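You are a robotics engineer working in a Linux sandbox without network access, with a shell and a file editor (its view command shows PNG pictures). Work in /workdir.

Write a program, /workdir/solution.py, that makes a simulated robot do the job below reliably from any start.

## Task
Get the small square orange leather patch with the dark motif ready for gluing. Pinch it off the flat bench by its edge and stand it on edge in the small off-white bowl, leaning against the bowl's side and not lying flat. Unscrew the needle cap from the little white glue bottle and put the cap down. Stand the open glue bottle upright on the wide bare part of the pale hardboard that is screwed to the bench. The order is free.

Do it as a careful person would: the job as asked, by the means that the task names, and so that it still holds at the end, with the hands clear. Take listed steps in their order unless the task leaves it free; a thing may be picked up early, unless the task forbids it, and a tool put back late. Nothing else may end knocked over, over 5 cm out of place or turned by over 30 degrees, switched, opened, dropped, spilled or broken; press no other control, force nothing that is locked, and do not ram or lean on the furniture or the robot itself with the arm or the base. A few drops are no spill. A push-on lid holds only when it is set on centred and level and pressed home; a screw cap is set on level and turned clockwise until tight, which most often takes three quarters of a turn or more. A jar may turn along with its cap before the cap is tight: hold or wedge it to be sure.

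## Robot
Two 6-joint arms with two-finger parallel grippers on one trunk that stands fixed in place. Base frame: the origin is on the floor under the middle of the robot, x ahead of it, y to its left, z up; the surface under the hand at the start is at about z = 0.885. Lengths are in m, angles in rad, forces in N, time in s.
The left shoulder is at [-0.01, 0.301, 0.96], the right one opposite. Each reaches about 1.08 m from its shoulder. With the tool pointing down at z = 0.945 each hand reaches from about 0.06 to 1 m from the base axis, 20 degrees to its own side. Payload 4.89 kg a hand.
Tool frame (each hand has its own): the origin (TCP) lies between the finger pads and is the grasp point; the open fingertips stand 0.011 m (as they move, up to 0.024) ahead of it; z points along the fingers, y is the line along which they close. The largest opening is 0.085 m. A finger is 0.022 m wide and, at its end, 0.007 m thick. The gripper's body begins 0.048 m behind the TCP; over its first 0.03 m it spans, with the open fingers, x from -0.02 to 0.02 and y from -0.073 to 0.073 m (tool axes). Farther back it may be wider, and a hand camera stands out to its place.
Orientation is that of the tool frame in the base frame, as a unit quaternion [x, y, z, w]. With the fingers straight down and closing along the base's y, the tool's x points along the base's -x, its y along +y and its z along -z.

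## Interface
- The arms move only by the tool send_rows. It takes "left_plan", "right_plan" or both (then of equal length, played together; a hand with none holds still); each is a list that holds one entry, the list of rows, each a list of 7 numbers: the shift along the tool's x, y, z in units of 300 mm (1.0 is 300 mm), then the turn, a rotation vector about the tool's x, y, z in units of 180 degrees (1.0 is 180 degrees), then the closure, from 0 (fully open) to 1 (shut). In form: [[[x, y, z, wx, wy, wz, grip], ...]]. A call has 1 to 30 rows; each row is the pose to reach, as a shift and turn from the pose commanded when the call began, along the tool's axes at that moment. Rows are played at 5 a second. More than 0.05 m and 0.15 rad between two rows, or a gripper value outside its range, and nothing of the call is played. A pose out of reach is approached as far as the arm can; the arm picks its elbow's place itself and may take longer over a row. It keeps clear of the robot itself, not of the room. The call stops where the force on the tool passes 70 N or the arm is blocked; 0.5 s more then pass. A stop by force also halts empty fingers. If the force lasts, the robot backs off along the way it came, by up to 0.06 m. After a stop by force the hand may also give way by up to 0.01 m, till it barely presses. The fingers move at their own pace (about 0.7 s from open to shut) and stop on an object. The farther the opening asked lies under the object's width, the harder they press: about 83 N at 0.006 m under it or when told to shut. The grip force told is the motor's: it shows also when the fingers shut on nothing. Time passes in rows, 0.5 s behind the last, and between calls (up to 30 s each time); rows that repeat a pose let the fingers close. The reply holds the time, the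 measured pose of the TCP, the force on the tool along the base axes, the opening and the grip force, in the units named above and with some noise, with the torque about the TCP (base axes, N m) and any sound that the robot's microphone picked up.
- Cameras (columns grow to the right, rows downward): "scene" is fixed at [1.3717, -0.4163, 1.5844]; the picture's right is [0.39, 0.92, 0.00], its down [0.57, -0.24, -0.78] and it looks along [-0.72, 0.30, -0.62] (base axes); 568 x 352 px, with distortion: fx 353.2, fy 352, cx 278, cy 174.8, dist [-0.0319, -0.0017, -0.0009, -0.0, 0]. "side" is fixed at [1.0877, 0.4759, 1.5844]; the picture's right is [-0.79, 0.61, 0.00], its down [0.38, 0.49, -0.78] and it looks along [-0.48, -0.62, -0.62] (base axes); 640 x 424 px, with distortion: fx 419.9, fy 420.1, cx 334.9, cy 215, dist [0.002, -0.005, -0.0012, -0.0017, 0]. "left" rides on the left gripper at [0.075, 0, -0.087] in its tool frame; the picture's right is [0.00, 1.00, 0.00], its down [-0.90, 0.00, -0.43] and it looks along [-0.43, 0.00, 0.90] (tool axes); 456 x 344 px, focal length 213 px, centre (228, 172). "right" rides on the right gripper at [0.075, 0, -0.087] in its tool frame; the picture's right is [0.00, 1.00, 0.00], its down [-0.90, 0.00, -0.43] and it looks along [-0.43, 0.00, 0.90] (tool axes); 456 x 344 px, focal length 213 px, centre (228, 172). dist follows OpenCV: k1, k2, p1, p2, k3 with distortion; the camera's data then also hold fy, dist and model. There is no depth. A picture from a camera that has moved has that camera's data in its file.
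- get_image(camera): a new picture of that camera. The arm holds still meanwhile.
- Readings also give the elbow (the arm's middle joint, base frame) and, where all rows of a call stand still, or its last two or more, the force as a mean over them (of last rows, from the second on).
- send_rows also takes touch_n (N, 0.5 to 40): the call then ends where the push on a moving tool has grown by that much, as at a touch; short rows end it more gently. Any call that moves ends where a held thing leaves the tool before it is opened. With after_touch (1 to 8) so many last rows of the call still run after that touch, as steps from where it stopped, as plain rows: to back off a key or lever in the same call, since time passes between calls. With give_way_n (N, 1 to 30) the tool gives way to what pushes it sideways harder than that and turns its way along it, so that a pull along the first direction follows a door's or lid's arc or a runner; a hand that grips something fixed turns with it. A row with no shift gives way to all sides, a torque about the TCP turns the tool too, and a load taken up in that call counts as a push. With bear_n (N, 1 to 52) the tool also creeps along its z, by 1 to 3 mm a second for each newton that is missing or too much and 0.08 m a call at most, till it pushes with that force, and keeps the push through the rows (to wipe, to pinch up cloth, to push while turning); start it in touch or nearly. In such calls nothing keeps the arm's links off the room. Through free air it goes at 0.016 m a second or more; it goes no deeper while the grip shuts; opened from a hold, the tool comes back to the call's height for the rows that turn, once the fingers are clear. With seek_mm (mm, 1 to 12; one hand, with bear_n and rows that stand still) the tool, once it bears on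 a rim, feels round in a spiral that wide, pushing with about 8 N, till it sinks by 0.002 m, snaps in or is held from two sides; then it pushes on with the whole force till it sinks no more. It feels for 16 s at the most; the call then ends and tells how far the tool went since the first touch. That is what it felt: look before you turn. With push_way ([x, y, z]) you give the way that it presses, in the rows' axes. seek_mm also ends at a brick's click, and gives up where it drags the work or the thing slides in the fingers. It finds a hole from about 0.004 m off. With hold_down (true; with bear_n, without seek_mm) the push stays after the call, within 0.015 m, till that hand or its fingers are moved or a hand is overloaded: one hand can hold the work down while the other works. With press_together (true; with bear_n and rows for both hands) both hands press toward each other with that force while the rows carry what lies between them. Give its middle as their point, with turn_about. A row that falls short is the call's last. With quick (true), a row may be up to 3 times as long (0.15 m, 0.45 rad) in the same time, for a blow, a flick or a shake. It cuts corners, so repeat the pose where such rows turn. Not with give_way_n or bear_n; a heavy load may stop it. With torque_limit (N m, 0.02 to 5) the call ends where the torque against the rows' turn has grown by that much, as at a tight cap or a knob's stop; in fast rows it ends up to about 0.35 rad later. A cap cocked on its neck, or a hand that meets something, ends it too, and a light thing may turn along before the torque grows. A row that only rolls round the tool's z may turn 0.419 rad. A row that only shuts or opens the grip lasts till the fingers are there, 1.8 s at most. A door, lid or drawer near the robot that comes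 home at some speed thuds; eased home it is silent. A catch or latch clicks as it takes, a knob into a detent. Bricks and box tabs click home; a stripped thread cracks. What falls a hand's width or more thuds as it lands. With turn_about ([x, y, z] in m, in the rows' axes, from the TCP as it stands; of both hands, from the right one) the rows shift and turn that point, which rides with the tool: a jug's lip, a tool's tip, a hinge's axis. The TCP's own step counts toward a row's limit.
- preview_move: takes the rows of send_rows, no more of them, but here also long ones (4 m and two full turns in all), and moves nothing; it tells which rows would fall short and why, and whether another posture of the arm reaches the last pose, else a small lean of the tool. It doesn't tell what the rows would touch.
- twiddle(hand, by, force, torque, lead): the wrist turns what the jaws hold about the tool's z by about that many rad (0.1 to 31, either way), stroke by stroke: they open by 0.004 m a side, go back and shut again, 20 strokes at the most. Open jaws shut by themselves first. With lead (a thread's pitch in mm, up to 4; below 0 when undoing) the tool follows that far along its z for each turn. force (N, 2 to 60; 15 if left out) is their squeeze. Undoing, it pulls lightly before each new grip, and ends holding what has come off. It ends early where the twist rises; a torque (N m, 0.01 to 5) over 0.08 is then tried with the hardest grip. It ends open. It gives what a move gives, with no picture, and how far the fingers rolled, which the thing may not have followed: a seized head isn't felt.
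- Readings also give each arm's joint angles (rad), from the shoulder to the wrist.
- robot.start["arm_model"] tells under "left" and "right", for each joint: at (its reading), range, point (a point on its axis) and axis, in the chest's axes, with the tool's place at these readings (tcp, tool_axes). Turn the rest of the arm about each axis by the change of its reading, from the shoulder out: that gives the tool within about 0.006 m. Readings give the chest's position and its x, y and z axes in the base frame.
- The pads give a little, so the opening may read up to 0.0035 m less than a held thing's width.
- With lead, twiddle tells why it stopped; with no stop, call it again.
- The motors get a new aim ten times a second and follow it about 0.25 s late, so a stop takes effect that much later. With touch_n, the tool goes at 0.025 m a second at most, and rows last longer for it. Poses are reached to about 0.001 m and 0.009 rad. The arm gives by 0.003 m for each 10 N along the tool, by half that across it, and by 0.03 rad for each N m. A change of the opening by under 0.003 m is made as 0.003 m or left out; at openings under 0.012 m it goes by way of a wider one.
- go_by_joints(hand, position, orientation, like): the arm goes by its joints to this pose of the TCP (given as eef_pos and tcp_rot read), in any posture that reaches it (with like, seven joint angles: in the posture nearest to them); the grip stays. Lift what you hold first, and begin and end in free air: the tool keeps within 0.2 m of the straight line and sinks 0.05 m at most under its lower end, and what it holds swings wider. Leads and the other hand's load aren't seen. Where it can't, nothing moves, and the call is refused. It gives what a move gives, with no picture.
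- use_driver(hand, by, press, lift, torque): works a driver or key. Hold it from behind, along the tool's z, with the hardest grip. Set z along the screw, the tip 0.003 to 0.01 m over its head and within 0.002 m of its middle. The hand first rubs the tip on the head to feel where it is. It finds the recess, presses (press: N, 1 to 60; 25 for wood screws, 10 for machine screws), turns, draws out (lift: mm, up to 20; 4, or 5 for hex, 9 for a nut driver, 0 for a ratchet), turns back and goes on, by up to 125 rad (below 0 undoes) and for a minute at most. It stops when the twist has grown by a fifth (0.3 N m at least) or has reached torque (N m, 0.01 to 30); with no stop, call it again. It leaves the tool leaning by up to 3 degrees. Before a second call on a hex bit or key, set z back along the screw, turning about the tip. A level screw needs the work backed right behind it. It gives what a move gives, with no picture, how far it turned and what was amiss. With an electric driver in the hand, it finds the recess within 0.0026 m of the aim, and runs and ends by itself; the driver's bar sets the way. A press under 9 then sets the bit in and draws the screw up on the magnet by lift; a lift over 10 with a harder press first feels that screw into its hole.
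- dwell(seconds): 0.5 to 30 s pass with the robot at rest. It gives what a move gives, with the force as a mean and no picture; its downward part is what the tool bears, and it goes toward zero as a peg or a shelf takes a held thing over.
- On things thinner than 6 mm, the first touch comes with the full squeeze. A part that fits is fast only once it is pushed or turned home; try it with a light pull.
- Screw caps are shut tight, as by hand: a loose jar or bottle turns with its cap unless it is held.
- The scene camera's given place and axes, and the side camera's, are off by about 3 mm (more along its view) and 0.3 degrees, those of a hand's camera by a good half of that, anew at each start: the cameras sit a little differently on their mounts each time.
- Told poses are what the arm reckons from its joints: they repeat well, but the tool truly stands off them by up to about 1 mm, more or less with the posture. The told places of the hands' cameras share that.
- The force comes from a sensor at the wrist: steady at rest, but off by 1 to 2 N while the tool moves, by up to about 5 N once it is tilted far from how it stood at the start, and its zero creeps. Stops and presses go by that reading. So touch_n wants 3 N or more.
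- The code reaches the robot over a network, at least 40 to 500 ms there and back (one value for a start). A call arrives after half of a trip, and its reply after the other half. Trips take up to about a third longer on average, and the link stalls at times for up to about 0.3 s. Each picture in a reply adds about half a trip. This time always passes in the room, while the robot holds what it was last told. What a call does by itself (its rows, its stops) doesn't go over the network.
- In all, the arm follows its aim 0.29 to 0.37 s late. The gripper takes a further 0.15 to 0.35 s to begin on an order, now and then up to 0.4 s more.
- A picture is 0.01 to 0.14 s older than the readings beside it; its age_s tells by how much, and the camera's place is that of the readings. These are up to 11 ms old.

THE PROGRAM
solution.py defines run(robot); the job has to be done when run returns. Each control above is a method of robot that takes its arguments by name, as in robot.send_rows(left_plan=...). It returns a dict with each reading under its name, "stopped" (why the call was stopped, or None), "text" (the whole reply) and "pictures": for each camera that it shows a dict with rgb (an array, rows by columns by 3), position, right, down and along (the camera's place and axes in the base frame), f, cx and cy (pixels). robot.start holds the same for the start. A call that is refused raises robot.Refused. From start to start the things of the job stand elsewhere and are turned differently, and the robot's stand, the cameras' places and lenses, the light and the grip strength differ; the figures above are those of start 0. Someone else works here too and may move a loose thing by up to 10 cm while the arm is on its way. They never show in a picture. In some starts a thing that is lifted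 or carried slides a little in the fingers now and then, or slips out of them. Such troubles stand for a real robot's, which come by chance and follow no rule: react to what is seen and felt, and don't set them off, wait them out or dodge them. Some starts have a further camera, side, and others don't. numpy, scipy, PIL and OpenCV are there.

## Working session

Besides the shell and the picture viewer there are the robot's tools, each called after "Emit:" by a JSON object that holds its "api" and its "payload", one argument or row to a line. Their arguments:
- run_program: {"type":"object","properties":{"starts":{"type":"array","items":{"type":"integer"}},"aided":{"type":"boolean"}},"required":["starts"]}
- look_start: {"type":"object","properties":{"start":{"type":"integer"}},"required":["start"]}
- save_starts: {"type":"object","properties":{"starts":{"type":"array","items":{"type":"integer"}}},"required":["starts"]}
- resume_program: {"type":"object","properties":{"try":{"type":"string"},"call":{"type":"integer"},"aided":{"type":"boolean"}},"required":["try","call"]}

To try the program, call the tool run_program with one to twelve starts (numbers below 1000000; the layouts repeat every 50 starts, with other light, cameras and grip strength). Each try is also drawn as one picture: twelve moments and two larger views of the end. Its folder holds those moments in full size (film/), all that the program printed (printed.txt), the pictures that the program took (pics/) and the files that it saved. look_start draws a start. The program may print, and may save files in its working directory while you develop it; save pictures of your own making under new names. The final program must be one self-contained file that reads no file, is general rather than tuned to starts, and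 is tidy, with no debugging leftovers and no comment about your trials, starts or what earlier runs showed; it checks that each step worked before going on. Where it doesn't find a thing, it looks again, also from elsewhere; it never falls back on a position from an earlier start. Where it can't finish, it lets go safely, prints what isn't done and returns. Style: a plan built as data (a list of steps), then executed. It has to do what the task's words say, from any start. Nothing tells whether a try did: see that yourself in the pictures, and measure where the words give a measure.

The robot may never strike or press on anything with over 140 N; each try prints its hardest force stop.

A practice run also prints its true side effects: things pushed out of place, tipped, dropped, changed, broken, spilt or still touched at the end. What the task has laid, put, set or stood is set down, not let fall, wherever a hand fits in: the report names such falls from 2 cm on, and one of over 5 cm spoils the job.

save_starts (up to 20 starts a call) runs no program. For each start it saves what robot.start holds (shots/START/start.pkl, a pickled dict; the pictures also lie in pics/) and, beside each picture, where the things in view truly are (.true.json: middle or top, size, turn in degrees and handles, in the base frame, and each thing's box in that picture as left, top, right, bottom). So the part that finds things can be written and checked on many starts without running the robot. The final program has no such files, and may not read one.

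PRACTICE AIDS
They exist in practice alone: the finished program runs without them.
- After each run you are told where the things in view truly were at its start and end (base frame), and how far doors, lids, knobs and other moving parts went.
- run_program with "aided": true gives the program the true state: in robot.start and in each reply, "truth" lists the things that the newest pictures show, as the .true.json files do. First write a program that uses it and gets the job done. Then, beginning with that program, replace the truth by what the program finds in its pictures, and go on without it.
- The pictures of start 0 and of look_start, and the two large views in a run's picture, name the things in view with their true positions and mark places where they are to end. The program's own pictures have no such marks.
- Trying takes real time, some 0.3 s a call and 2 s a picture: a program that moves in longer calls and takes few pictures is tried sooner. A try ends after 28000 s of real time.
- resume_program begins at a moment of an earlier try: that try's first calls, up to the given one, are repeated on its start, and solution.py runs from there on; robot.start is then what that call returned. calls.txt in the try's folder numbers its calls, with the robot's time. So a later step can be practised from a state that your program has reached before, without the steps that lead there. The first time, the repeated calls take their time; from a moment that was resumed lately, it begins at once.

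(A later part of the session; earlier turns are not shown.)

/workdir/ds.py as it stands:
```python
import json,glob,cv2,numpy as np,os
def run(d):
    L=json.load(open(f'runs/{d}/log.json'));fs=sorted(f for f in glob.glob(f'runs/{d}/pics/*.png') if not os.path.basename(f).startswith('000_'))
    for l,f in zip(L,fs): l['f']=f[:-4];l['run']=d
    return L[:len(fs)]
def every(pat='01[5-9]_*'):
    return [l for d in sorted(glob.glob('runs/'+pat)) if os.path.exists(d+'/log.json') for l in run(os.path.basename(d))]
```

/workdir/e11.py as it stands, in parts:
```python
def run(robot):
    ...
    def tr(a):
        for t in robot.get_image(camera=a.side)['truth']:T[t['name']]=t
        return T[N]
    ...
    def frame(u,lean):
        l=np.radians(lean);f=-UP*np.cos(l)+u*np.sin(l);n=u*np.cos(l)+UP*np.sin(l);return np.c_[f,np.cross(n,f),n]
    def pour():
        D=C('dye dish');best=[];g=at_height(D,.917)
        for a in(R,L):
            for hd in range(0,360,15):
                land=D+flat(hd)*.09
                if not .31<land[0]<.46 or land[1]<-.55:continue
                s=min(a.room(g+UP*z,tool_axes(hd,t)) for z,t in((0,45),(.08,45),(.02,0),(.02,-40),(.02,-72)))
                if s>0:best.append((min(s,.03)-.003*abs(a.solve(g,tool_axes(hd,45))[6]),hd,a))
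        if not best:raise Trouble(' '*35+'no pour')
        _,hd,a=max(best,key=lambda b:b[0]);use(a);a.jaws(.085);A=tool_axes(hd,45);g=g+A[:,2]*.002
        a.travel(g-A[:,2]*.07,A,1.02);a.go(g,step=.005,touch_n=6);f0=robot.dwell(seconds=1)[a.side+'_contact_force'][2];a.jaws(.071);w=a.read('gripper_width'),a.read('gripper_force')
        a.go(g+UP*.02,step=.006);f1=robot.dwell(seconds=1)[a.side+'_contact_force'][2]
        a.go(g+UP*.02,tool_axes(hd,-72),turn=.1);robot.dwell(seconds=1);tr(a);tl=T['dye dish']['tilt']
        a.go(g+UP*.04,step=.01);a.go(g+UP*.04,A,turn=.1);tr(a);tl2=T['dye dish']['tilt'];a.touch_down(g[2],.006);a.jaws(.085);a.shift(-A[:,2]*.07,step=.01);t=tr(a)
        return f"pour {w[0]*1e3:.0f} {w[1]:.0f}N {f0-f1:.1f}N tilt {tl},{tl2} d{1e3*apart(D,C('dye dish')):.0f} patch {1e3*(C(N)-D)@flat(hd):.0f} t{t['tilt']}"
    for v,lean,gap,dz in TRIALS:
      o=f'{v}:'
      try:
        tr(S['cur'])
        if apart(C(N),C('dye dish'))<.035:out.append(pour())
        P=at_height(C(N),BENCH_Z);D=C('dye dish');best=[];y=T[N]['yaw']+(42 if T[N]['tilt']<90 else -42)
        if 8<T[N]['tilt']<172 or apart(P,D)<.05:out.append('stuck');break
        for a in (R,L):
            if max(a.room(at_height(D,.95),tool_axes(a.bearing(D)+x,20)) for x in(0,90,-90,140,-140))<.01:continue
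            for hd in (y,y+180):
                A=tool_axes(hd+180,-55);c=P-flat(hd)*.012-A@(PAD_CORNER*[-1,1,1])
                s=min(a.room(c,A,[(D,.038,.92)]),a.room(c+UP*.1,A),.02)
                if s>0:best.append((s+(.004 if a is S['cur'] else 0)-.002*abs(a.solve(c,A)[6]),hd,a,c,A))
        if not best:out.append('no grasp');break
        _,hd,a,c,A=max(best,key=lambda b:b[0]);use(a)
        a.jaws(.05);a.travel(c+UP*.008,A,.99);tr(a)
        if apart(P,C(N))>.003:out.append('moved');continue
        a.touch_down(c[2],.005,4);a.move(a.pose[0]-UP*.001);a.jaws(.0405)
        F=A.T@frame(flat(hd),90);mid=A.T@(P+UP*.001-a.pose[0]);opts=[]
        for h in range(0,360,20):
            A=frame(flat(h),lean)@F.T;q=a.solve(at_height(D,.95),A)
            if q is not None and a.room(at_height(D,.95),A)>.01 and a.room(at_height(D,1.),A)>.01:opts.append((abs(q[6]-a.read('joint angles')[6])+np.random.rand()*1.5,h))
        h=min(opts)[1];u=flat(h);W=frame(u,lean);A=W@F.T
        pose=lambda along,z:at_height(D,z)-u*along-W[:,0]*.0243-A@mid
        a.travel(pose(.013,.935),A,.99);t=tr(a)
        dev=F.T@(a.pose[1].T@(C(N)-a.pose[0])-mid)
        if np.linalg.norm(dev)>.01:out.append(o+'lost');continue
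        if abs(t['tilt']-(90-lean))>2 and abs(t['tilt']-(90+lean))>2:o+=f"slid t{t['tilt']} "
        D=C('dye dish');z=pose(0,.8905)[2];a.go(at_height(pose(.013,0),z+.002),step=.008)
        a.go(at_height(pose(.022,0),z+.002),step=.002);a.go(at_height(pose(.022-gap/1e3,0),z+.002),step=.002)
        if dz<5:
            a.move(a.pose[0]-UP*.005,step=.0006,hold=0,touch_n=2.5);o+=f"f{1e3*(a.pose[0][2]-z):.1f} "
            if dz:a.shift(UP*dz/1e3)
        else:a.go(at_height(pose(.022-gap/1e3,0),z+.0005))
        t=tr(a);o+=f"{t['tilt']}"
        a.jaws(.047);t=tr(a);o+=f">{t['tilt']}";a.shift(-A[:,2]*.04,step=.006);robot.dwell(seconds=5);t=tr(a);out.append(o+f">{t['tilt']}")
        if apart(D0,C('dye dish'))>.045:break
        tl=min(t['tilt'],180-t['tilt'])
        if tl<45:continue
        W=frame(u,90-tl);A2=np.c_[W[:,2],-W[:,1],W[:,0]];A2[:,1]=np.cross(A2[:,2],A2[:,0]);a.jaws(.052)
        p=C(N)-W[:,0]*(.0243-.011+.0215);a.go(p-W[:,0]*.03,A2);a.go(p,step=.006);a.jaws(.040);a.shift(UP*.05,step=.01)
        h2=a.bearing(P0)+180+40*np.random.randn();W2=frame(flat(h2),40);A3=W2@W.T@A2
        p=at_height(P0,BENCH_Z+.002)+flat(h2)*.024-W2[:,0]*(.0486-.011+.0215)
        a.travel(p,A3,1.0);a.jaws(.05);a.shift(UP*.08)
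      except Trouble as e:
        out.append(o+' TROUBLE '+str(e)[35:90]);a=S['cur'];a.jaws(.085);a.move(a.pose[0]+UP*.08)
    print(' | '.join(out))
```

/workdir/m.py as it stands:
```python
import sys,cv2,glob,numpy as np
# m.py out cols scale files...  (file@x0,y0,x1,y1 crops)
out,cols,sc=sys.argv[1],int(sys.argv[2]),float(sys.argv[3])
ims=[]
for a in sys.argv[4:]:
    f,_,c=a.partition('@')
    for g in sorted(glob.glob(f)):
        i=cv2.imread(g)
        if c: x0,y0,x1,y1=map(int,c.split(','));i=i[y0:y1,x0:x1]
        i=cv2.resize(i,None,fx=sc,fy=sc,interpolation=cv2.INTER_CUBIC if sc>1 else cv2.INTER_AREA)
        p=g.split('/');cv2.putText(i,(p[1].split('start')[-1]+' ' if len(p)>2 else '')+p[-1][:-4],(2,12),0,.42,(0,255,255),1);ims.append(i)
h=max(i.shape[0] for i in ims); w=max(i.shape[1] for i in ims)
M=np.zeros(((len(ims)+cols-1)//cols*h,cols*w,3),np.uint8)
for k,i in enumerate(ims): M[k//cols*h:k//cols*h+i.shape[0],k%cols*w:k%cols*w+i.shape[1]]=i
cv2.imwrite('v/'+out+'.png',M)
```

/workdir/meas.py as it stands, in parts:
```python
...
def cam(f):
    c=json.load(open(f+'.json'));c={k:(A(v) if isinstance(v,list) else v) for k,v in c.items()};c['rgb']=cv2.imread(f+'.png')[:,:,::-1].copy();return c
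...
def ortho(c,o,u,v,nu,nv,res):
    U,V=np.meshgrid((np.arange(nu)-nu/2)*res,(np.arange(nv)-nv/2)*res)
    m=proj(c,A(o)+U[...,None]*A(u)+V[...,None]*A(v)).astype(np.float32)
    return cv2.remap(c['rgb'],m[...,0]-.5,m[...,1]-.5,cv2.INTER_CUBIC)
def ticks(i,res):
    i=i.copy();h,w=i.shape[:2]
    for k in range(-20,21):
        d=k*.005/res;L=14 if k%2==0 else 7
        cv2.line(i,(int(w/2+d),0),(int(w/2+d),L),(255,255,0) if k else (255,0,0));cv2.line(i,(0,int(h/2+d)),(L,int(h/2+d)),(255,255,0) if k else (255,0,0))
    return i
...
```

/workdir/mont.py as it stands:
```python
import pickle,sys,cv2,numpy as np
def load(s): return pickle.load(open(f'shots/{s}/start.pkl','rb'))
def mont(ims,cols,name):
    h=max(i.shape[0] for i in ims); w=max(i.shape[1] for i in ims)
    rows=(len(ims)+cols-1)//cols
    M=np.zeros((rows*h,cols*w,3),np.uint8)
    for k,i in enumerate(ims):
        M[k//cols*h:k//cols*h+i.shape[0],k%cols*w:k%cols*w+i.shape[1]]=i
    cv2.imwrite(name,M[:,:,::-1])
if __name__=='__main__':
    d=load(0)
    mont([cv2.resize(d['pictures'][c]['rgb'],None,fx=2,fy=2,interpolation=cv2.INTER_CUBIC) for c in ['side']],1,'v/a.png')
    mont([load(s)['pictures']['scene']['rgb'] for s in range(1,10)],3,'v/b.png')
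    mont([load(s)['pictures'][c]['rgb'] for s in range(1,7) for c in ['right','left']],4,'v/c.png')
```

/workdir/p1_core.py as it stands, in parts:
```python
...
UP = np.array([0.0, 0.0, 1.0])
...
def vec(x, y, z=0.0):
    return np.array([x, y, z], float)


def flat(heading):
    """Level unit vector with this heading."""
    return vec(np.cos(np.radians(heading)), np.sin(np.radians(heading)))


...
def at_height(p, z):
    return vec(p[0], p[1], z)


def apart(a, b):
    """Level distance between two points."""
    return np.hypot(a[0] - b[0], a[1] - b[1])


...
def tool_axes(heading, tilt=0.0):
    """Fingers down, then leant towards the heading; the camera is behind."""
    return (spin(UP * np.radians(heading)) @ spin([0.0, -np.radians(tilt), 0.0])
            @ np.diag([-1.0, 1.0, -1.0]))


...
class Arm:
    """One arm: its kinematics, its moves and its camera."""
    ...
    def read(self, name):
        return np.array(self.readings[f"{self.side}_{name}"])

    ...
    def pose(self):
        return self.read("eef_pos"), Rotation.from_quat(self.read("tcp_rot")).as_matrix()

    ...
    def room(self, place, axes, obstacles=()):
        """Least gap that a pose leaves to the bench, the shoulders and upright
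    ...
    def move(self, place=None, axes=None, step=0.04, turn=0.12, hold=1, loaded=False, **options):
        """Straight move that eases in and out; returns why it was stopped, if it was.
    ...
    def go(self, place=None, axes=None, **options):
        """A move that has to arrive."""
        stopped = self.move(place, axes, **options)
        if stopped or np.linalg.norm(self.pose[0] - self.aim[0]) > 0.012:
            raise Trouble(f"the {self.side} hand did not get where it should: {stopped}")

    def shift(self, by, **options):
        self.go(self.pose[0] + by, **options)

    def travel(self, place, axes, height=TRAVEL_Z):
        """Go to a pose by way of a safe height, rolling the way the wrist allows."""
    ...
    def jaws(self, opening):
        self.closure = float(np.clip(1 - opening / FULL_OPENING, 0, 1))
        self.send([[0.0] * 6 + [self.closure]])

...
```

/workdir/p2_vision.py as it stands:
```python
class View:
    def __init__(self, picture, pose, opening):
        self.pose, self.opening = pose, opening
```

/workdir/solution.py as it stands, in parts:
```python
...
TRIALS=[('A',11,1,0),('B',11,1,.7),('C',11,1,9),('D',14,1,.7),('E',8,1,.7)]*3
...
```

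```bash
cd /workdir
cat > t.py <<'E'
from ds import *
from meas import *
from mont import mont
ims=[];acc=[]
for l in every('01[56]*'):
    if l['tag']=='patch top':
        P=l['truth']['square leather patch'];h=np.radians(P['yaw']+42);u=np.array([np.cos(h),np.sin(h),0]);v=np.array([u[1],-u[0],0])
        o=ortho(cam(l['f']),[*P['centre'][:2],.887],u,v,400,400,.0002).astype(np.float32)
        acc.append(o/o[150:250,150:250].mean((0,1))*[150,80,40])
ref=acc[0][...,0]/acc[0].sum(2);al=[]
for o in acc:
    M=np.eye(2,3,dtype=np.float32)
    try:
        c,M=cv2.findTransformECC(ref,o[...,0]/o.sum(2),M,cv2.MOTION_EUCLIDEAN)
        al.append((M,o));print(np.round(M[:,2]*.2+(M[:,:2]-np.eye(2))@[40,40],1),round(np.degrees(M[1,0]),1),end=';')
    except Exception as e:pass
m=np.mean([cv2.warpAffine(o,M,(400,400),flags=cv2.INTER_LINEAR|cv2.WARP_INVERSE_MAP) for M,o in al],0)
np.save('v/patch_mean.npy',m)
i=cv2.resize(np.clip(m,0,255).astype(np.uint8),None,fx=2,fy=2,interpolation=cv2.INTER_CUBIC)
for k in(-24.25,24.25):cv2.line(i,(int(400+k*10),100),(int(400+k*10),700),(0,255,255),1)
for k in(-21,21):cv2.line(i,(100,int(400+k*10)),(700,int(400+k*10)),(0,255,255),1)
mont([ticks(i,.0001)],1,'v/a.png')
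E
python3 t.py
```

```text
numpy/_core/fromnumeric.py:3860: RuntimeWarning: Mean of empty slice.
  return _methods._mean(a, axis=axis, dtype=dtype,
numpy/_core/_methods.py:144: RuntimeWarning: invalid value encountered in scalar divide
  ret = ret.dtype.type(ret / rcount)
/workdir/t.py:19: RuntimeWarning: invalid value encountered in cast
  i=cv2.resize(np.clip(m,0,255).astype(np.uint8),None,fx=2,fy=2,interpolation=cv2.INTER_CUBIC)
Traceback (most recent call last):
  File "/workdir/t.py", line 19, in <module>
    i=cv2.resize(np.clip(m,0,255).astype(np.uint8),None,fx=2,fy=2,interpolation=cv2.INTER_CUBIC)
cv2.error: OpenCV(4.12.0) :-1: error: (-5:Bad argument) in function 'resize'
> Overload resolution failed:
>  - src is not a numpy array, neither a scalar
>  - Expected Ptr<cv::UMat> for argument 'src'
```

View /workdir/v/a.png

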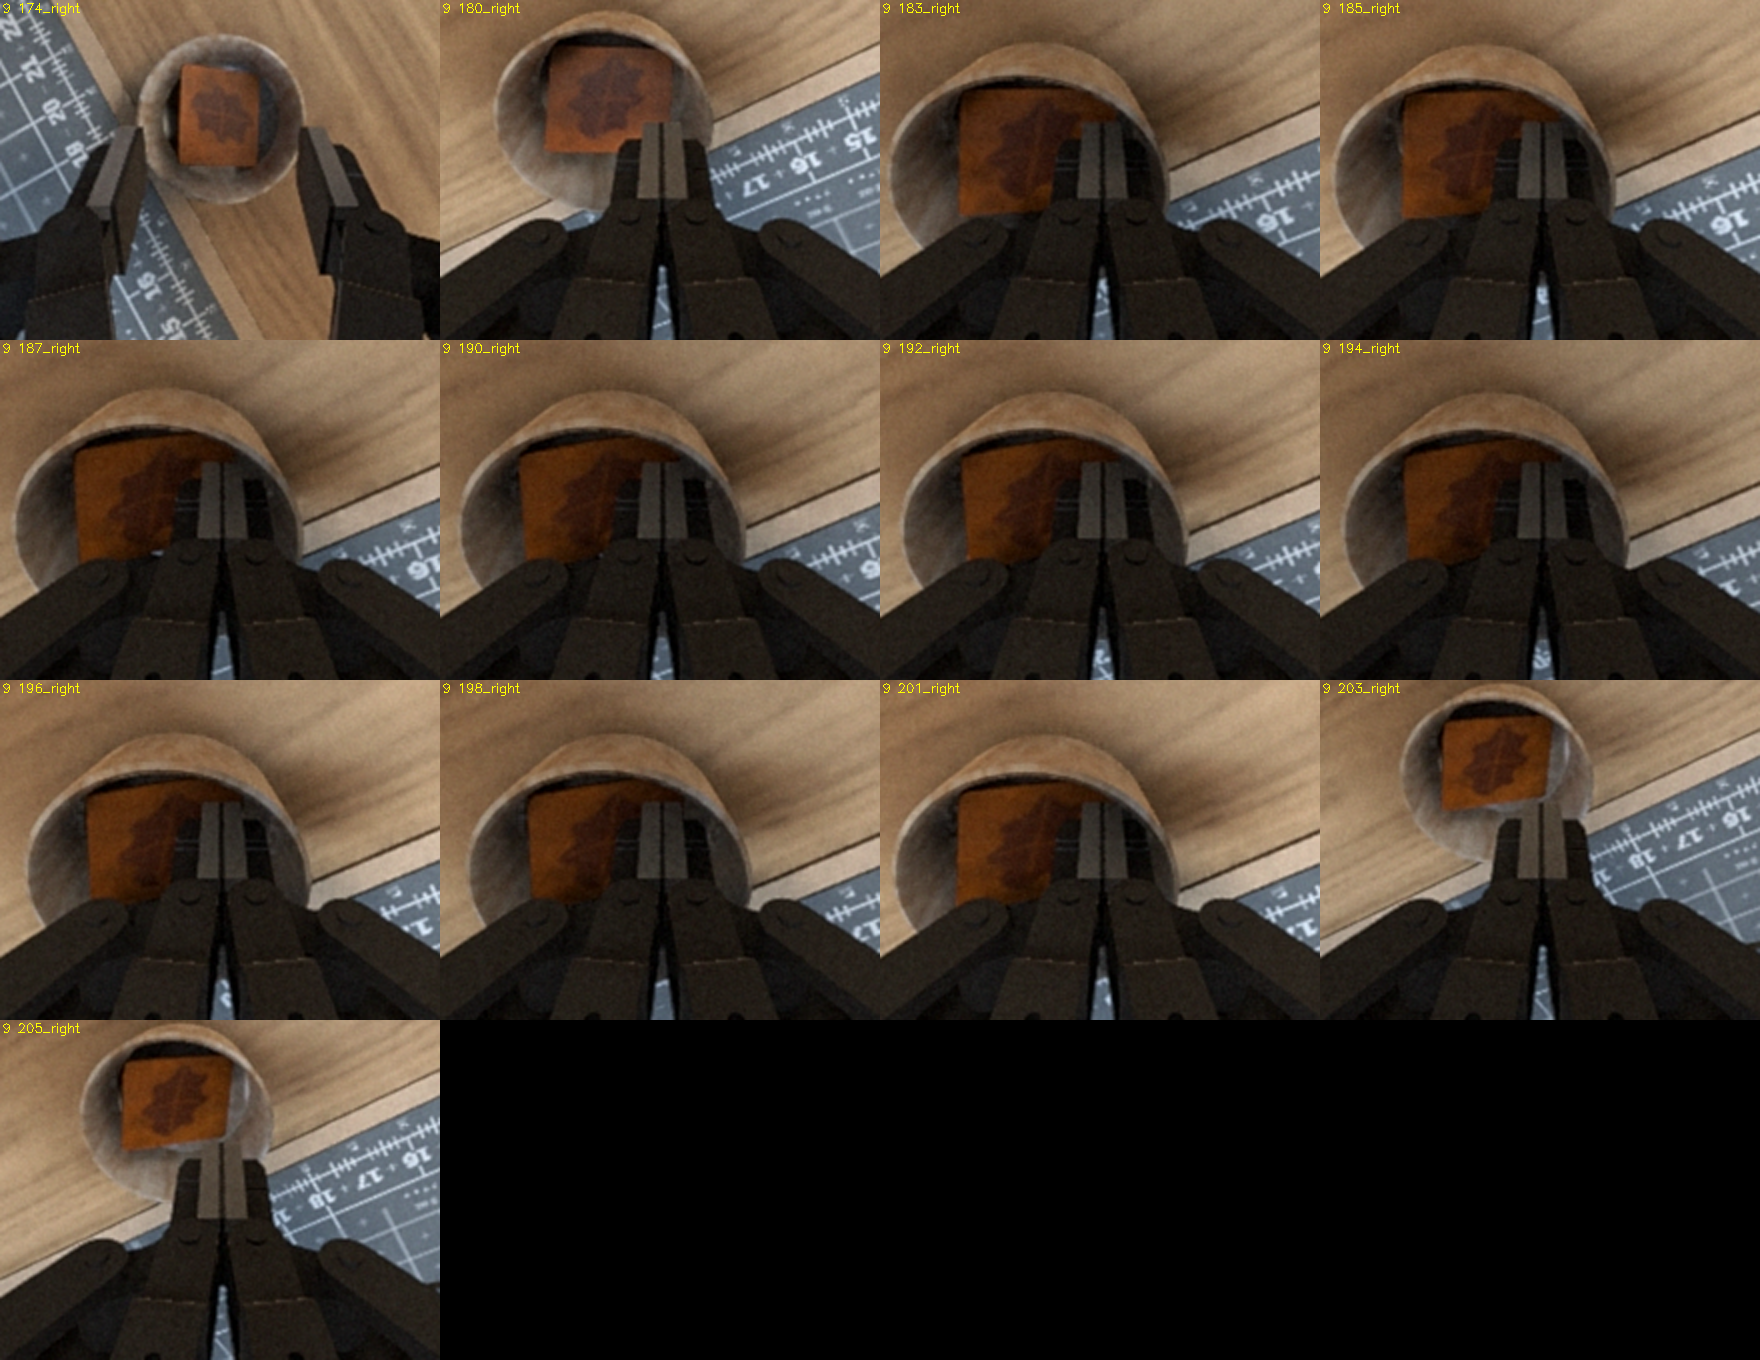

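```bash
cd /workdir && sed -i 's/acc.append(o\/o\[150:250,150:250\].mean((0,1))\*\[150,80,40\])/acc.append((o\/o[150:250,150:250].mean((0,1))*[150,80,40]).astype(np.float32))/' t.py && python3 t.py
```

```text
[ 0. -0.] -0.0;[-1.7  0.5] 0.4;[-1.6  0.7] 0.4;[-1.3  2.1] 0.7;[-1.5  2.1] 0.8;[-1.5  2.2] 0.8;[-1.9  2.8] 0.8;[-2.2  2.8] 1.0;[-0.7 -0.8] 0.2;[-0.6 -1.3] 0.7;[-2.8  1.3] -0.1;[0.4 1.6] 0.4;[-3.3  0.7] -0.0;[-2.4  1. ] 1.2;[-1.9  2.6] 0.9;[-2.1  2.7] 0.8;[-0.8 -1.2] 0.1;[-2.1  0.2] -0.2;[-2.  -0.7] 0.4;[-2.8  0.2] -0.3;[-3.5  1.5] 0.1;
```

View /workdir/v/a.png

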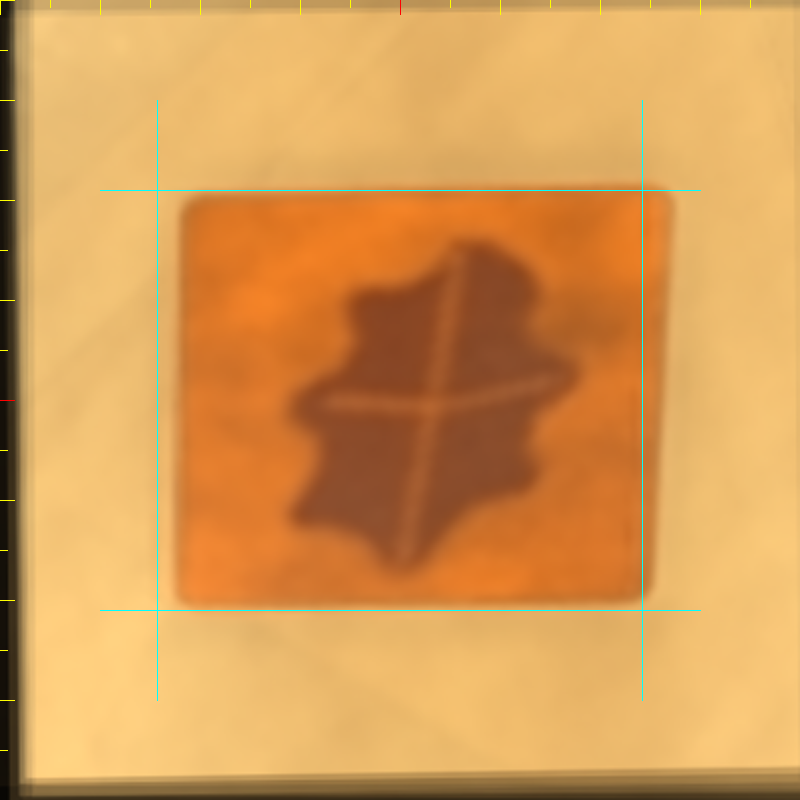

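```bash
cd /workdir
python3 - <<'E'
s=open('e11.py').read()
s=s.replace("land=D+flat(hd)*.09","land=D+flat(hd)*.10").replace("a.room(g+UP*z,tool_axes(hd,t)) for z,t in((0,45),(.08,45),(.02,0),(.02,-40),(.02,-72))","a.room(g+UP*z+flat(hd)*x,tool_axes(hd,t)) for x,z,t in((0,0,45),(0,.08,45),(.03,.02,0),(.06,.02,-40),(.06,.02,-72))")
s=s.replace("a.jaws(.071)","a.jaws(.069)").replace("a.go(g+UP*.02,tool_axes(hd,-72),turn=.1)","g2=g+flat(hd)*.06;a.go(g2+UP*.02,step=.01);a.go(g2+UP*.018,tool_axes(hd,-72),turn=.1)").replace("a.go(g+UP*.04,step=.01);a.go(g+UP*.04,A,turn=.1)","a.go(g2+UP*.035,step=.01);a.go(g+UP*.025,A,turn=.1)")
s=s.replace("""return f"pour {w[0]*1e3:.0f} {w[1]:.0f}N {f0-f1:.1f}N tilt {tl},{tl2} d{1e3*apart(D,C('dye dish')):.0f} patch {1e3*(C(N)-D)@flat(hd):.0f} t{t['tilt']}\"""","""return f"pour {w[1]:.0f}N {tl},{tl2} d{1e3*apart(D,C('dye dish')):.0f} p{1e3*(C(N)-D)@flat(hd):.0f}\"""")
s=s.replace("for v,lean,gap,dz in TRIALS:","res={}\n    for v,lean,gap,dz,level,staged in TRIALS:")
s=s.replace("y=T[N]['yaw']+(42 if T[N]['tilt']<90 else -42)","up=1 if T[N]['tilt']<90 else -1;y=T[N]['yaw']+42.4*up")
s=s.replace("F=A.T@frame(flat(hd),90);","F=A.T@frame(flat(hd-level*up*(4.3 if hd==y else 1.9)),90);")
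s=s.replace("""o+=f"f{1e3*(a.pose[0][2]-z):.1f} \"""","pass")
s=s.replace("""t=tr(a);o+=f"{t['tilt']}\"
        a.jaws(.047);t=tr(a);o+=f">{t['tilt']}";a.shift(-A[:,2]*.04,step=.006);robot.dwell(seconds=5);t=tr(a);out.append(o+f">{t['tilt']}")
        if apart(D0,C('dye dish'))>.045:break""","""if staged:a.jaws(.0436);robot.dwell(seconds=.5)
        a.jaws(.047);a.shift(-A[:,2]*.04,step=.006);t=tr(a);res.setdefault(v,[]).append(min(t['tilt'],180-t['tilt']))
        if len(o)>2:out.append(o)""")
s=s.replace("opts.append((abs(q[6]-a.read('joint angles')[6])+np.random.rand()*1.5,h))","opts.append((abs(q[6]-a.read('joint angles')[6])+np.random.rand()*1.5-60*flat(h)@(D-D0),h))")
s=s.replace("out.append(o+' TROUBLE '+str(e)[35:90])","out.append(o+('left' if 'held' in str(e) else str(e)[35:110]))")
s=s.replace("print(' | '.join(out))","print('|'.join(out));print(res)")
open('e11.py','w').write(s)
E
(cat p1_core.py p2_vision.py; echo "TRIALS=[('A',11,1,0,0,0),('L',11,1,0,1,0),('S',11,1,0,1,1),('V',7,1,0,1,1)]*7"; cat e11.py) > solution.py
```

```text
(no output)
```

Emit:
{"api": "run_program", "payload": {
  "starts": [5,9,14,10],
  "aided": true
}}

```text
start 5: the program ran to its end; ended at 322 s after 178 calls; force stops 0; side effects: none; picture: runs/025_start5/film.png
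truly, at the start (base frame, m): square leather patch middle [0.345, -0.091, 0.886], turned 29.0 degrees; dye dish middle [0.456, -0.138, 0.903], turned -60.0 degrees; glue bottle middle [0.938, 0.141, 0.923], turned -90.0 degrees; bare hardboard top [0.71, -0.375, 0.888], turned -90.0 degrees; rounded leather panel middle [0.696, 0.242, 0.896], turned -85.0 degrees; rounded leather panel middle [0.686, 0.256, 0.893], turned -86.0 degrees; rounded leather panel middle [0.68, 0.263, 0.891], turned -89.0 degrees; rounded leather panel middle [0.697, 0.247, 0.894], turned -83.0 degrees; leather pocket strip middle [0.703, 0.084, 0.89], turned -86.0 degrees; leather pocket strip middle [0.706, 0.075, 0.892], turned -90.0 degrees; leather pocket strip middle [0.715, 0.063, 0.894], turned -98.0 degrees; leather pocket strip middle [0.717, 0.062, 0.895], turned -98.0 degrees; rotary tool switch middle [0.641, 0.401, 0.918], slid to 0.0 (shut 0.0, open 0.007); rotary tool middle [0.676, 0.397, 0.9], turned -6.0 degrees; camouflage wallet blank middle [0.728, -0.104, 0.892], turned -104.0 degrees; grid mat middle [0.779, 0.05, 0.889], turned -90.0 degrees
truly, at the end (base frame, m): square leather patch middle [0.462, -0.113, 0.898], turned -5.0 degrees; dye dish middle [0.462, -0.114, 0.903], turned -54.0 degrees; glue bottle middle [0.938, 0.141, 0.923], turned -90.0 degrees; bare hardboard top [0.71, -0.375, 0.888], turned -90.0 degrees; camouflage wallet blank middle [0.728, -0.104, 0.892], turned -104.0 degrees; leather pocket strip middle [0.715, 0.063, 0.894], turned -98.0 degrees; leather pocket strip middle [0.717, 0.062, 0.895], turned -98.0 degrees; leather pocket strip middle [0.706, 0.075, 0.892], turned -90.0 degrees; leather pocket strip middle [0.703, 0.084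, 0.89], turned -86.0 degrees; rotary tool switch middle [0.641, 0.401, 0.918], slid to 0.0 (shut 0.0, open 0.007); grid mat middle [0.779, 0.05, 0.889], turned -90.0 degrees; rosette tooling stamp middle [0.675, -0.506, 0.893], turned -90.0 degrees; rotary tool middle [0.676, 0.397, 0.9], turned -6.0 degrees
truly, parts that move: rotary tool switch slides from 0 (shut) to 7 (open) mm: 0 at the start, 0 to 0 on the way, 0 at the end; sanding drum turns from 0 (shut) to 360 (open) degrees: 0 at the start, 0 to 0 on the way, 0 at the end
S:left|pour 56N 113,4 d2 p85|A:lost|pour 47N 78,36 d19 p20|stuck
{'A': [77], 'L': [78, 21], 'V': [14]}

start 9: the program ran to its end; ended at 745 s after 417 calls; force stops 0; side effects: none; picture: runs/025_start9/film.png
truly, at the start (base frame, m): square leather patch middle [0.326, 0.018, 0.886], turned -162.0 degrees; dye dish middle [0.492, -0.055, 0.903], turned 171.0 degrees; glue bottle middle [0.938, 0.191, 0.923], turned -90.0 degrees; bare hardboard top [0.71, -0.325, 0.888], turned -90.0 degrees; lever punch ram middle [0.71, -0.575, 1.066], slid to -0.0 (shut 0.0, open 0.036); rosette tooling stamp middle [0.675, -0.456, 0.893], turned -90.0 degrees; lever punch lever middle [0.738, -0.629, 1.221], turned to -0.0 degrees (shut 0.0, open 90.0); camouflage wallet blank middle [0.728, -0.054, 0.892], turned -104.0 degrees; sandpaper piece middle [0.855, -0.412, 0.888], its own corners [[0.827, -0.404, 0.888], [0.849, -0.443, 0.888], [0.883, -0.418, 0.888], [0.861, -0.382, 0.888]], 100% lying open; rounded leather panel middle [0.696, 0.292, 0.896], turned -85.0 degrees; rounded leather panel middle [0.68, 0.313, 0.891], turned -89.0 degrees; rounded leather panel middle [0.686, 0.306, 0.893], turned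 -86.0 degrees; sandpaper strip middle [0.925, -0.296, 0.894], its own corners [[0.883, -0.289, 0.888], [0.862, -0.307, 0.888], [0.982, -0.329, 0.888], [0.958, -0.282, 0.888]], 77% lying open; rounded leather panel middle [0.697, 0.297, 0.894], turned -83.0 degrees; leather pocket strip middle [0.703, 0.134, 0.89], turned -86.0 degrees; leather pocket strip middle [0.706, 0.125, 0.892], turned -90.0 degrees
truly, at the end (base frame, m): square leather patch middle [0.327, 0.016, 0.886], turned -15.0 degrees; dye dish middle [0.495, -0.051, 0.903], turned 173.0 degrees; glue bottle middle [0.938, 0.191, 0.923], turned -90.0 degrees; bare hardboard top [0.71, -0.325, 0.888], turned -90.0 degrees; camouflage wallet blank middle [0.728, -0.054, 0.892], turned -104.0 degrees; leather pocket strip middle [0.715, 0.113, 0.894], turned -98.0 degrees; leather pocket strip middle [0.717, 0.112, 0.895], turned -98.0 degrees; leather pocket strip middle [0.706, 0.125, 0.892], turned -90.0 degrees; leather pocket strip middle [0.703, 0.134, 0.89], turned -86.0 degrees; grid mat middle [0.779, 0.1, 0.889], turned -90.0 degrees; rounded leather panel middle [0.696, 0.292, 0.896], turned -85.0 degrees; rotary tool middle [0.676, 0.447, 0.9], turned -6.0 degrees; rounded leather panel middle [0.697, 0.297, 0.894], turned -83.0 degrees; rounded leather panel middle [0.686, 0.306, 0.893], turned -86.0 degrees; rounded leather panel middle [0.68, 0.313, 0.891], turned -89.0 degrees; rosette tooling stamp middle [0.675, -0.456, 0.893], turned -90.0 degrees
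truly, parts that move: lever punch ram slides from 0 (shut) to 36 (open) mm: -0 at the start, -0 to -0 on the way, -0 at the end; lever punch lever turns from 0 (shut) to 90 (open) degrees: -0 at the start, -0 to -0 on the way, -0 at the end
L:left|V:lost|A:lost|L:lost|S:lost|V:lost|A:lost|L:lost|S:lost|V:lost|A:lost|L:lost|S:lost|V:lost|A:lost|L:lost|S:lost|V:lost|A:lost|L:lost|S:lost|V:lost|A:lost|L:lost|S:lost|V:lost
{'A': [76], 'L': [62], 'S': [76]}

start 14: the program ran to its end; ended at 767 s after 457 calls; force stops 0; side effects: none; picture: runs/025_start14/film.png
truly, at the start (base frame, m): square leather patch middle [0.284, 0.02, 0.886], turned -178.0 degrees; dye dish middle [0.277, -0.161, 0.903], turned 32.0 degrees; glue bottle middle [0.888, 0.141, 0.923], turned -90.0 degrees; bare hardboard top [0.66, -0.375, 0.888], turned -90.0 degrees; rounded leather panel middle [0.646, 0.242, 0.896], turned -85.0 degrees; rounded leather panel middle [0.636, 0.256, 0.893], turned -86.0 degrees; rounded leather panel middle [0.63, 0.263, 0.891], turned -89.0 degrees; rounded leather panel middle [0.647, 0.247, 0.894], turned -83.0 degrees; rotary tool switch middle [0.591, 0.401, 0.918], slid to 0.0 (shut 0.0, open 0.007); rotary tool middle [0.626, 0.397, 0.9], turned -6.0 degrees; leather pocket strip middle [0.653, 0.084, 0.89], turned -86.0 degrees; leather pocket strip middle [0.656, 0.075, 0.892], turned -90.0 degrees; leather pocket strip middle [0.667, 0.062, 0.895], turned -98.0 degrees; leather pocket strip middle [0.665, 0.063, 0.894], turned -98.0 degrees; camouflage wallet blank middle [0.678, -0.104, 0.892], turned -104.0 degrees; sanding drum middle [0.726, 0.385, 0.9], turned to 0.0 degrees (shut 0.0, open 360.0)
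truly, at the end (base frame, m): square leather patch middle [0.264, -0.168, 0.911], turned -12.0 degrees; dye dish middle [0.279, -0.154, 0.903], turned 46.0 degrees; glue bottle middle [0.888, 0.141, 0.923], turned -90.0 degrees; bare hardboard top [0.66, -0.375, 0.888], turned -90.0 degrees; lever punch ram middle [0.66, -0.625, 1.066], slid to -0.0 (shut 0.0, open 0.036); lever punch lever middle [0.688, -0.679, 1.221], turned to -0.0 degrees (shut 0.0, open 90.0); rosette tooling stamp middle [0.625, -0.506, 0.893], turned -90.0 degrees
truly, parts that move: rotary tool switch slides from 0 (shut) to 7 (open) mm: 0 at the start, 0 to 0 on the way, 0 at the end; sanding drum turns from 0 (shut) to 360 (open) degrees: 0 at the start, 0 to 0 on the way, 0 at the end; lever punch ram slides from 0 (shut) to 36 (open) mm: -0 at the start, -0 to -0 on the way, -0 at the end; lever punch lever turns from 0 (shut) to 90 (open) degrees: -0 at the start, -0 to -0 on the way, -0 at the end
pour 27N 117,4 d3 p89|A:left|pour 35N 117,0 d0 p99|pour 36N 117,0 d0 p96|L:should: None|S:should: None|V:should: None|A:should: None|L:should: None|S:should: None|V:should: None|A:should: None|L:should: None|S:should: None|V:should: None|A:should: None|L:should: None|S:should: None|V:should: None|A:should: None|L:should: None|S:should: None|V:should: None
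{'A': [73, 76, 76], 'L': [78, 71, 61], 'S': [45, 45], 'V': [73, 14]}

start 10: the program ran to its end; ended at 1432 s after 786 calls; force stops 0; side effects: none; picture: runs/025_start10/film.png
truly, at the start (base frame, m): square leather patch middle [0.443, -0.194, 0.886], turned 176.0 degrees; dye dish middle [0.457, -0.451, 0.903], turned -62.0 degrees; glue bottle middle [0.988, 0.141, 0.923], turned -90.0 degrees; bare hardboard top [0.76, -0.375, 0.888], turned -90.0 degrees; lever punch ram middle [0.76, -0.625, 1.066], slid to -0.0 (shut 0.0, open 0.036); rosette tooling stamp middle [0.725, -0.506, 0.893], turned -90.0 degrees; camouflage wallet blank middle [0.778, -0.104, 0.892], turned -104.0 degrees; lever punch lever middle [0.788, -0.679, 1.221], turned to -0.0 degrees (shut 0.0, open 90.0); leather pocket strip middle [0.753, 0.084, 0.89], turned -86.0 degrees; leather pocket strip middle [0.756, 0.075, 0.892], turned -90.0 degrees; leather pocket strip middle [0.765, 0.063, 0.894], turned -98.0 degrees; rounded leather panel middle [0.746, 0.242, 0.896], turned -85.0 degrees; leather pocket strip middle [0.767, 0.062, 0.895], turned -98.0 degrees
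truly, at the end (base frame, m): square leather patch middle [0.425, -0.524, 0.886], turned -110.0 degrees; dye dish middle [0.419, -0.422, 0.903], turned -49.0 degrees; glue bottle middle [0.988, 0.141, 0.923], turned -90.0 degrees; bare hardboard top [0.76, -0.375, 0.888], turned -90.0 degrees; rosette tooling stamp middle [0.725, -0.506, 0.893], turned -90.0 degrees; lever punch ram middle [0.76, -0.625, 1.066], slid to -0.0 (shut 0.0, open 0.036)
truly, parts that move: lever punch ram slides from 0 (shut) to 36 (open) mm: -0 at the start, -0 to -0 on the way, -0 at the end; lever punch lever turns from 0 (shut) to 90 (open) degrees: -0 at the start, -0 to -0 on the way, -0 at the end; gauge lift key slides from 0 (shut) to 16 (open) mm: -0 at the start, -0 to -0 on the way, -0 at the end; gauge foot slides from 0 (shut) to 16 (open) mm: -0 at the start, -0 to -0 on the way, -0 at the end
A:left|S:left|pour 44N 116,1 d1 p102|pour 44N 113,5 d3 p115|pour 57N 113,4 d1 p101|pour 44N 117,3 d1 p86|V:left|A:left|pour 44N 115,5 d3 p103|A:left|pour 44N 113,5 d3 p98|V:left|pour 41N 117,0 d1 p100|no grasp
{'L': [14, 74, 57, 78, 77, 16], 'V': [14, 58, 15, 72], 'A': [72, 22, 78, 23], 'S': [78, 71, 79, 45, 72]}
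```

```bash
cd /workdir
cat > t.py <<'E'
import glob,json,sys,subprocess,numpy as np
fs=[]
for d in sys.argv[1:]:
    prev=None
    for f in sorted(glob.glob(f'runs/{d}/pics/*_[rl]*.json'),key=lambda f:int(f.split('/')[-1].split('_')[0])):
        c=json.load(open(f));z=c['position'][2];al=c['along'][2]
        if 1.02<z<1.045 and -.72<al<-.55: fs.append(f[:-5]+'.png@158,110,298,250')
print(len(fs))
subprocess.run(['python3','m.py','a','8','1.6']+fs[:48])
E
python3 t.py 025_start14 025_start10
```

```text
66
```

View /workdir/v/a.png

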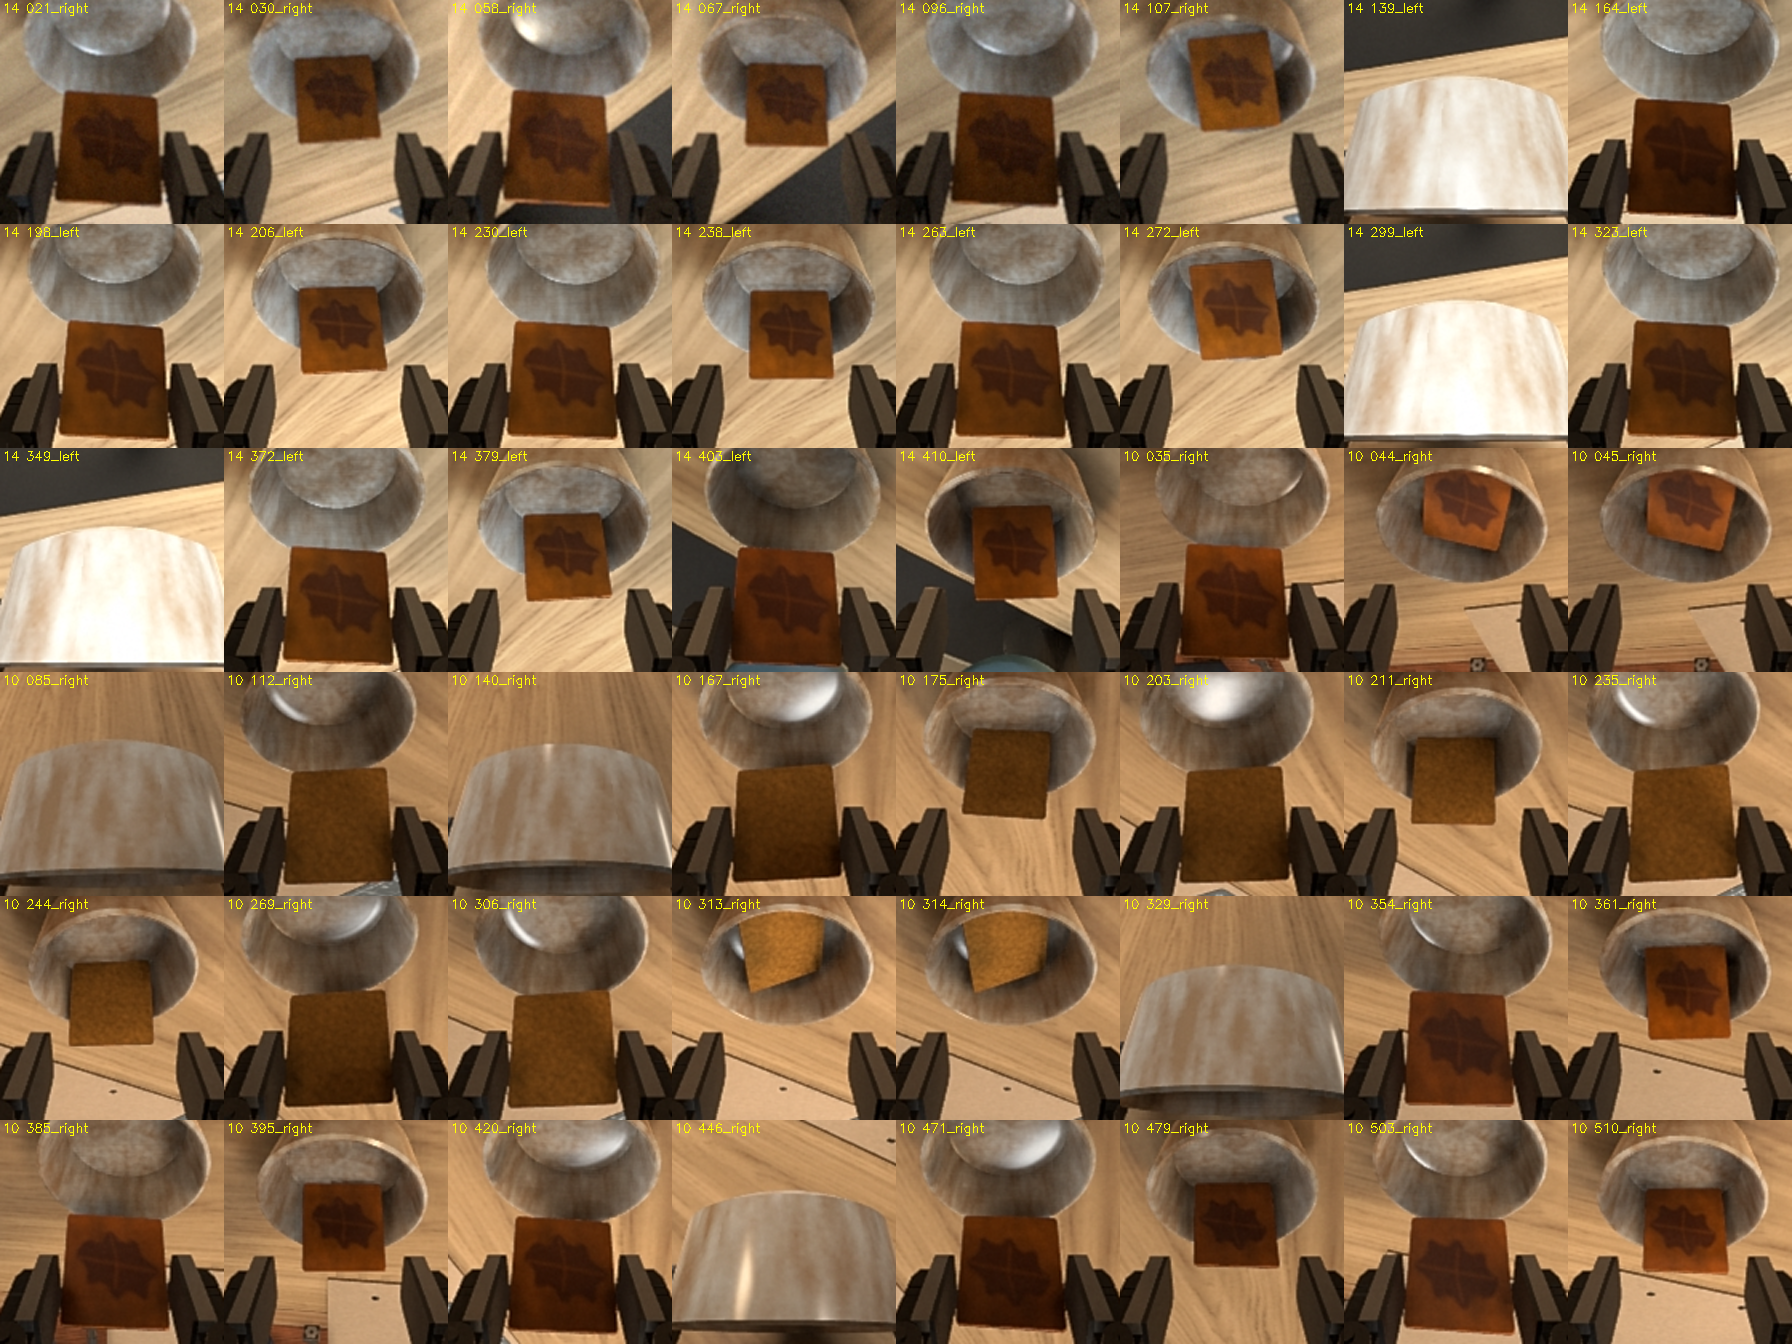

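```bash
cd /workdir
cat > e12.py <<'E'
def run(robot):
    rd=dict(robot.start);a=Arm(robot,'right',rd);T={}
    def tr():
        for t in robot.get_image(camera=a.side)['truth']:T[t['name']]=t
        return np.array(T['dye dish']['centre'])
    a.travel(vec(.42,-.2,1.28),tool_axes(0));D=tr();a.jaws(0)
    for hd in (0,60,-70,150,-140):
        A=tool_axes(hd+180,-20) if abs(hd)>90 else tool_axes(hd,20);k=vec(-.011 if abs(hd)>90 else .011,0,.023);o=[]
        k=vec(-k[0],0,.023) if (A@vec(-k[0],0,0))[2]<0 else k
        u=flat(hd);a.travel(at_height(D,.94)-A@k,A,1.)
        for r in (-.004,.004,.010,.015,.018,.020,.022,.024,.026,.028):
            p=at_height(D,.891)+u*r-A@k;a.go(p+UP*.005,step=.006);a.move(p-UP*.004,step=.0006,hold=0,touch_n=2.5);f=robot.dwell(seconds=.6);rd.update(f)
            o.append(f"{1e3*(a.pose[0][2]-p[2]):.1f}");a.shift(UP*.004)
        a.shift(UP*.05);print(hd,*o,np.round(1e3*(tr()-D)[:2]));D=tr()
E
cat p1_core.py p2_vision.py e12.py > solution.py
```

```text
(no output)
```

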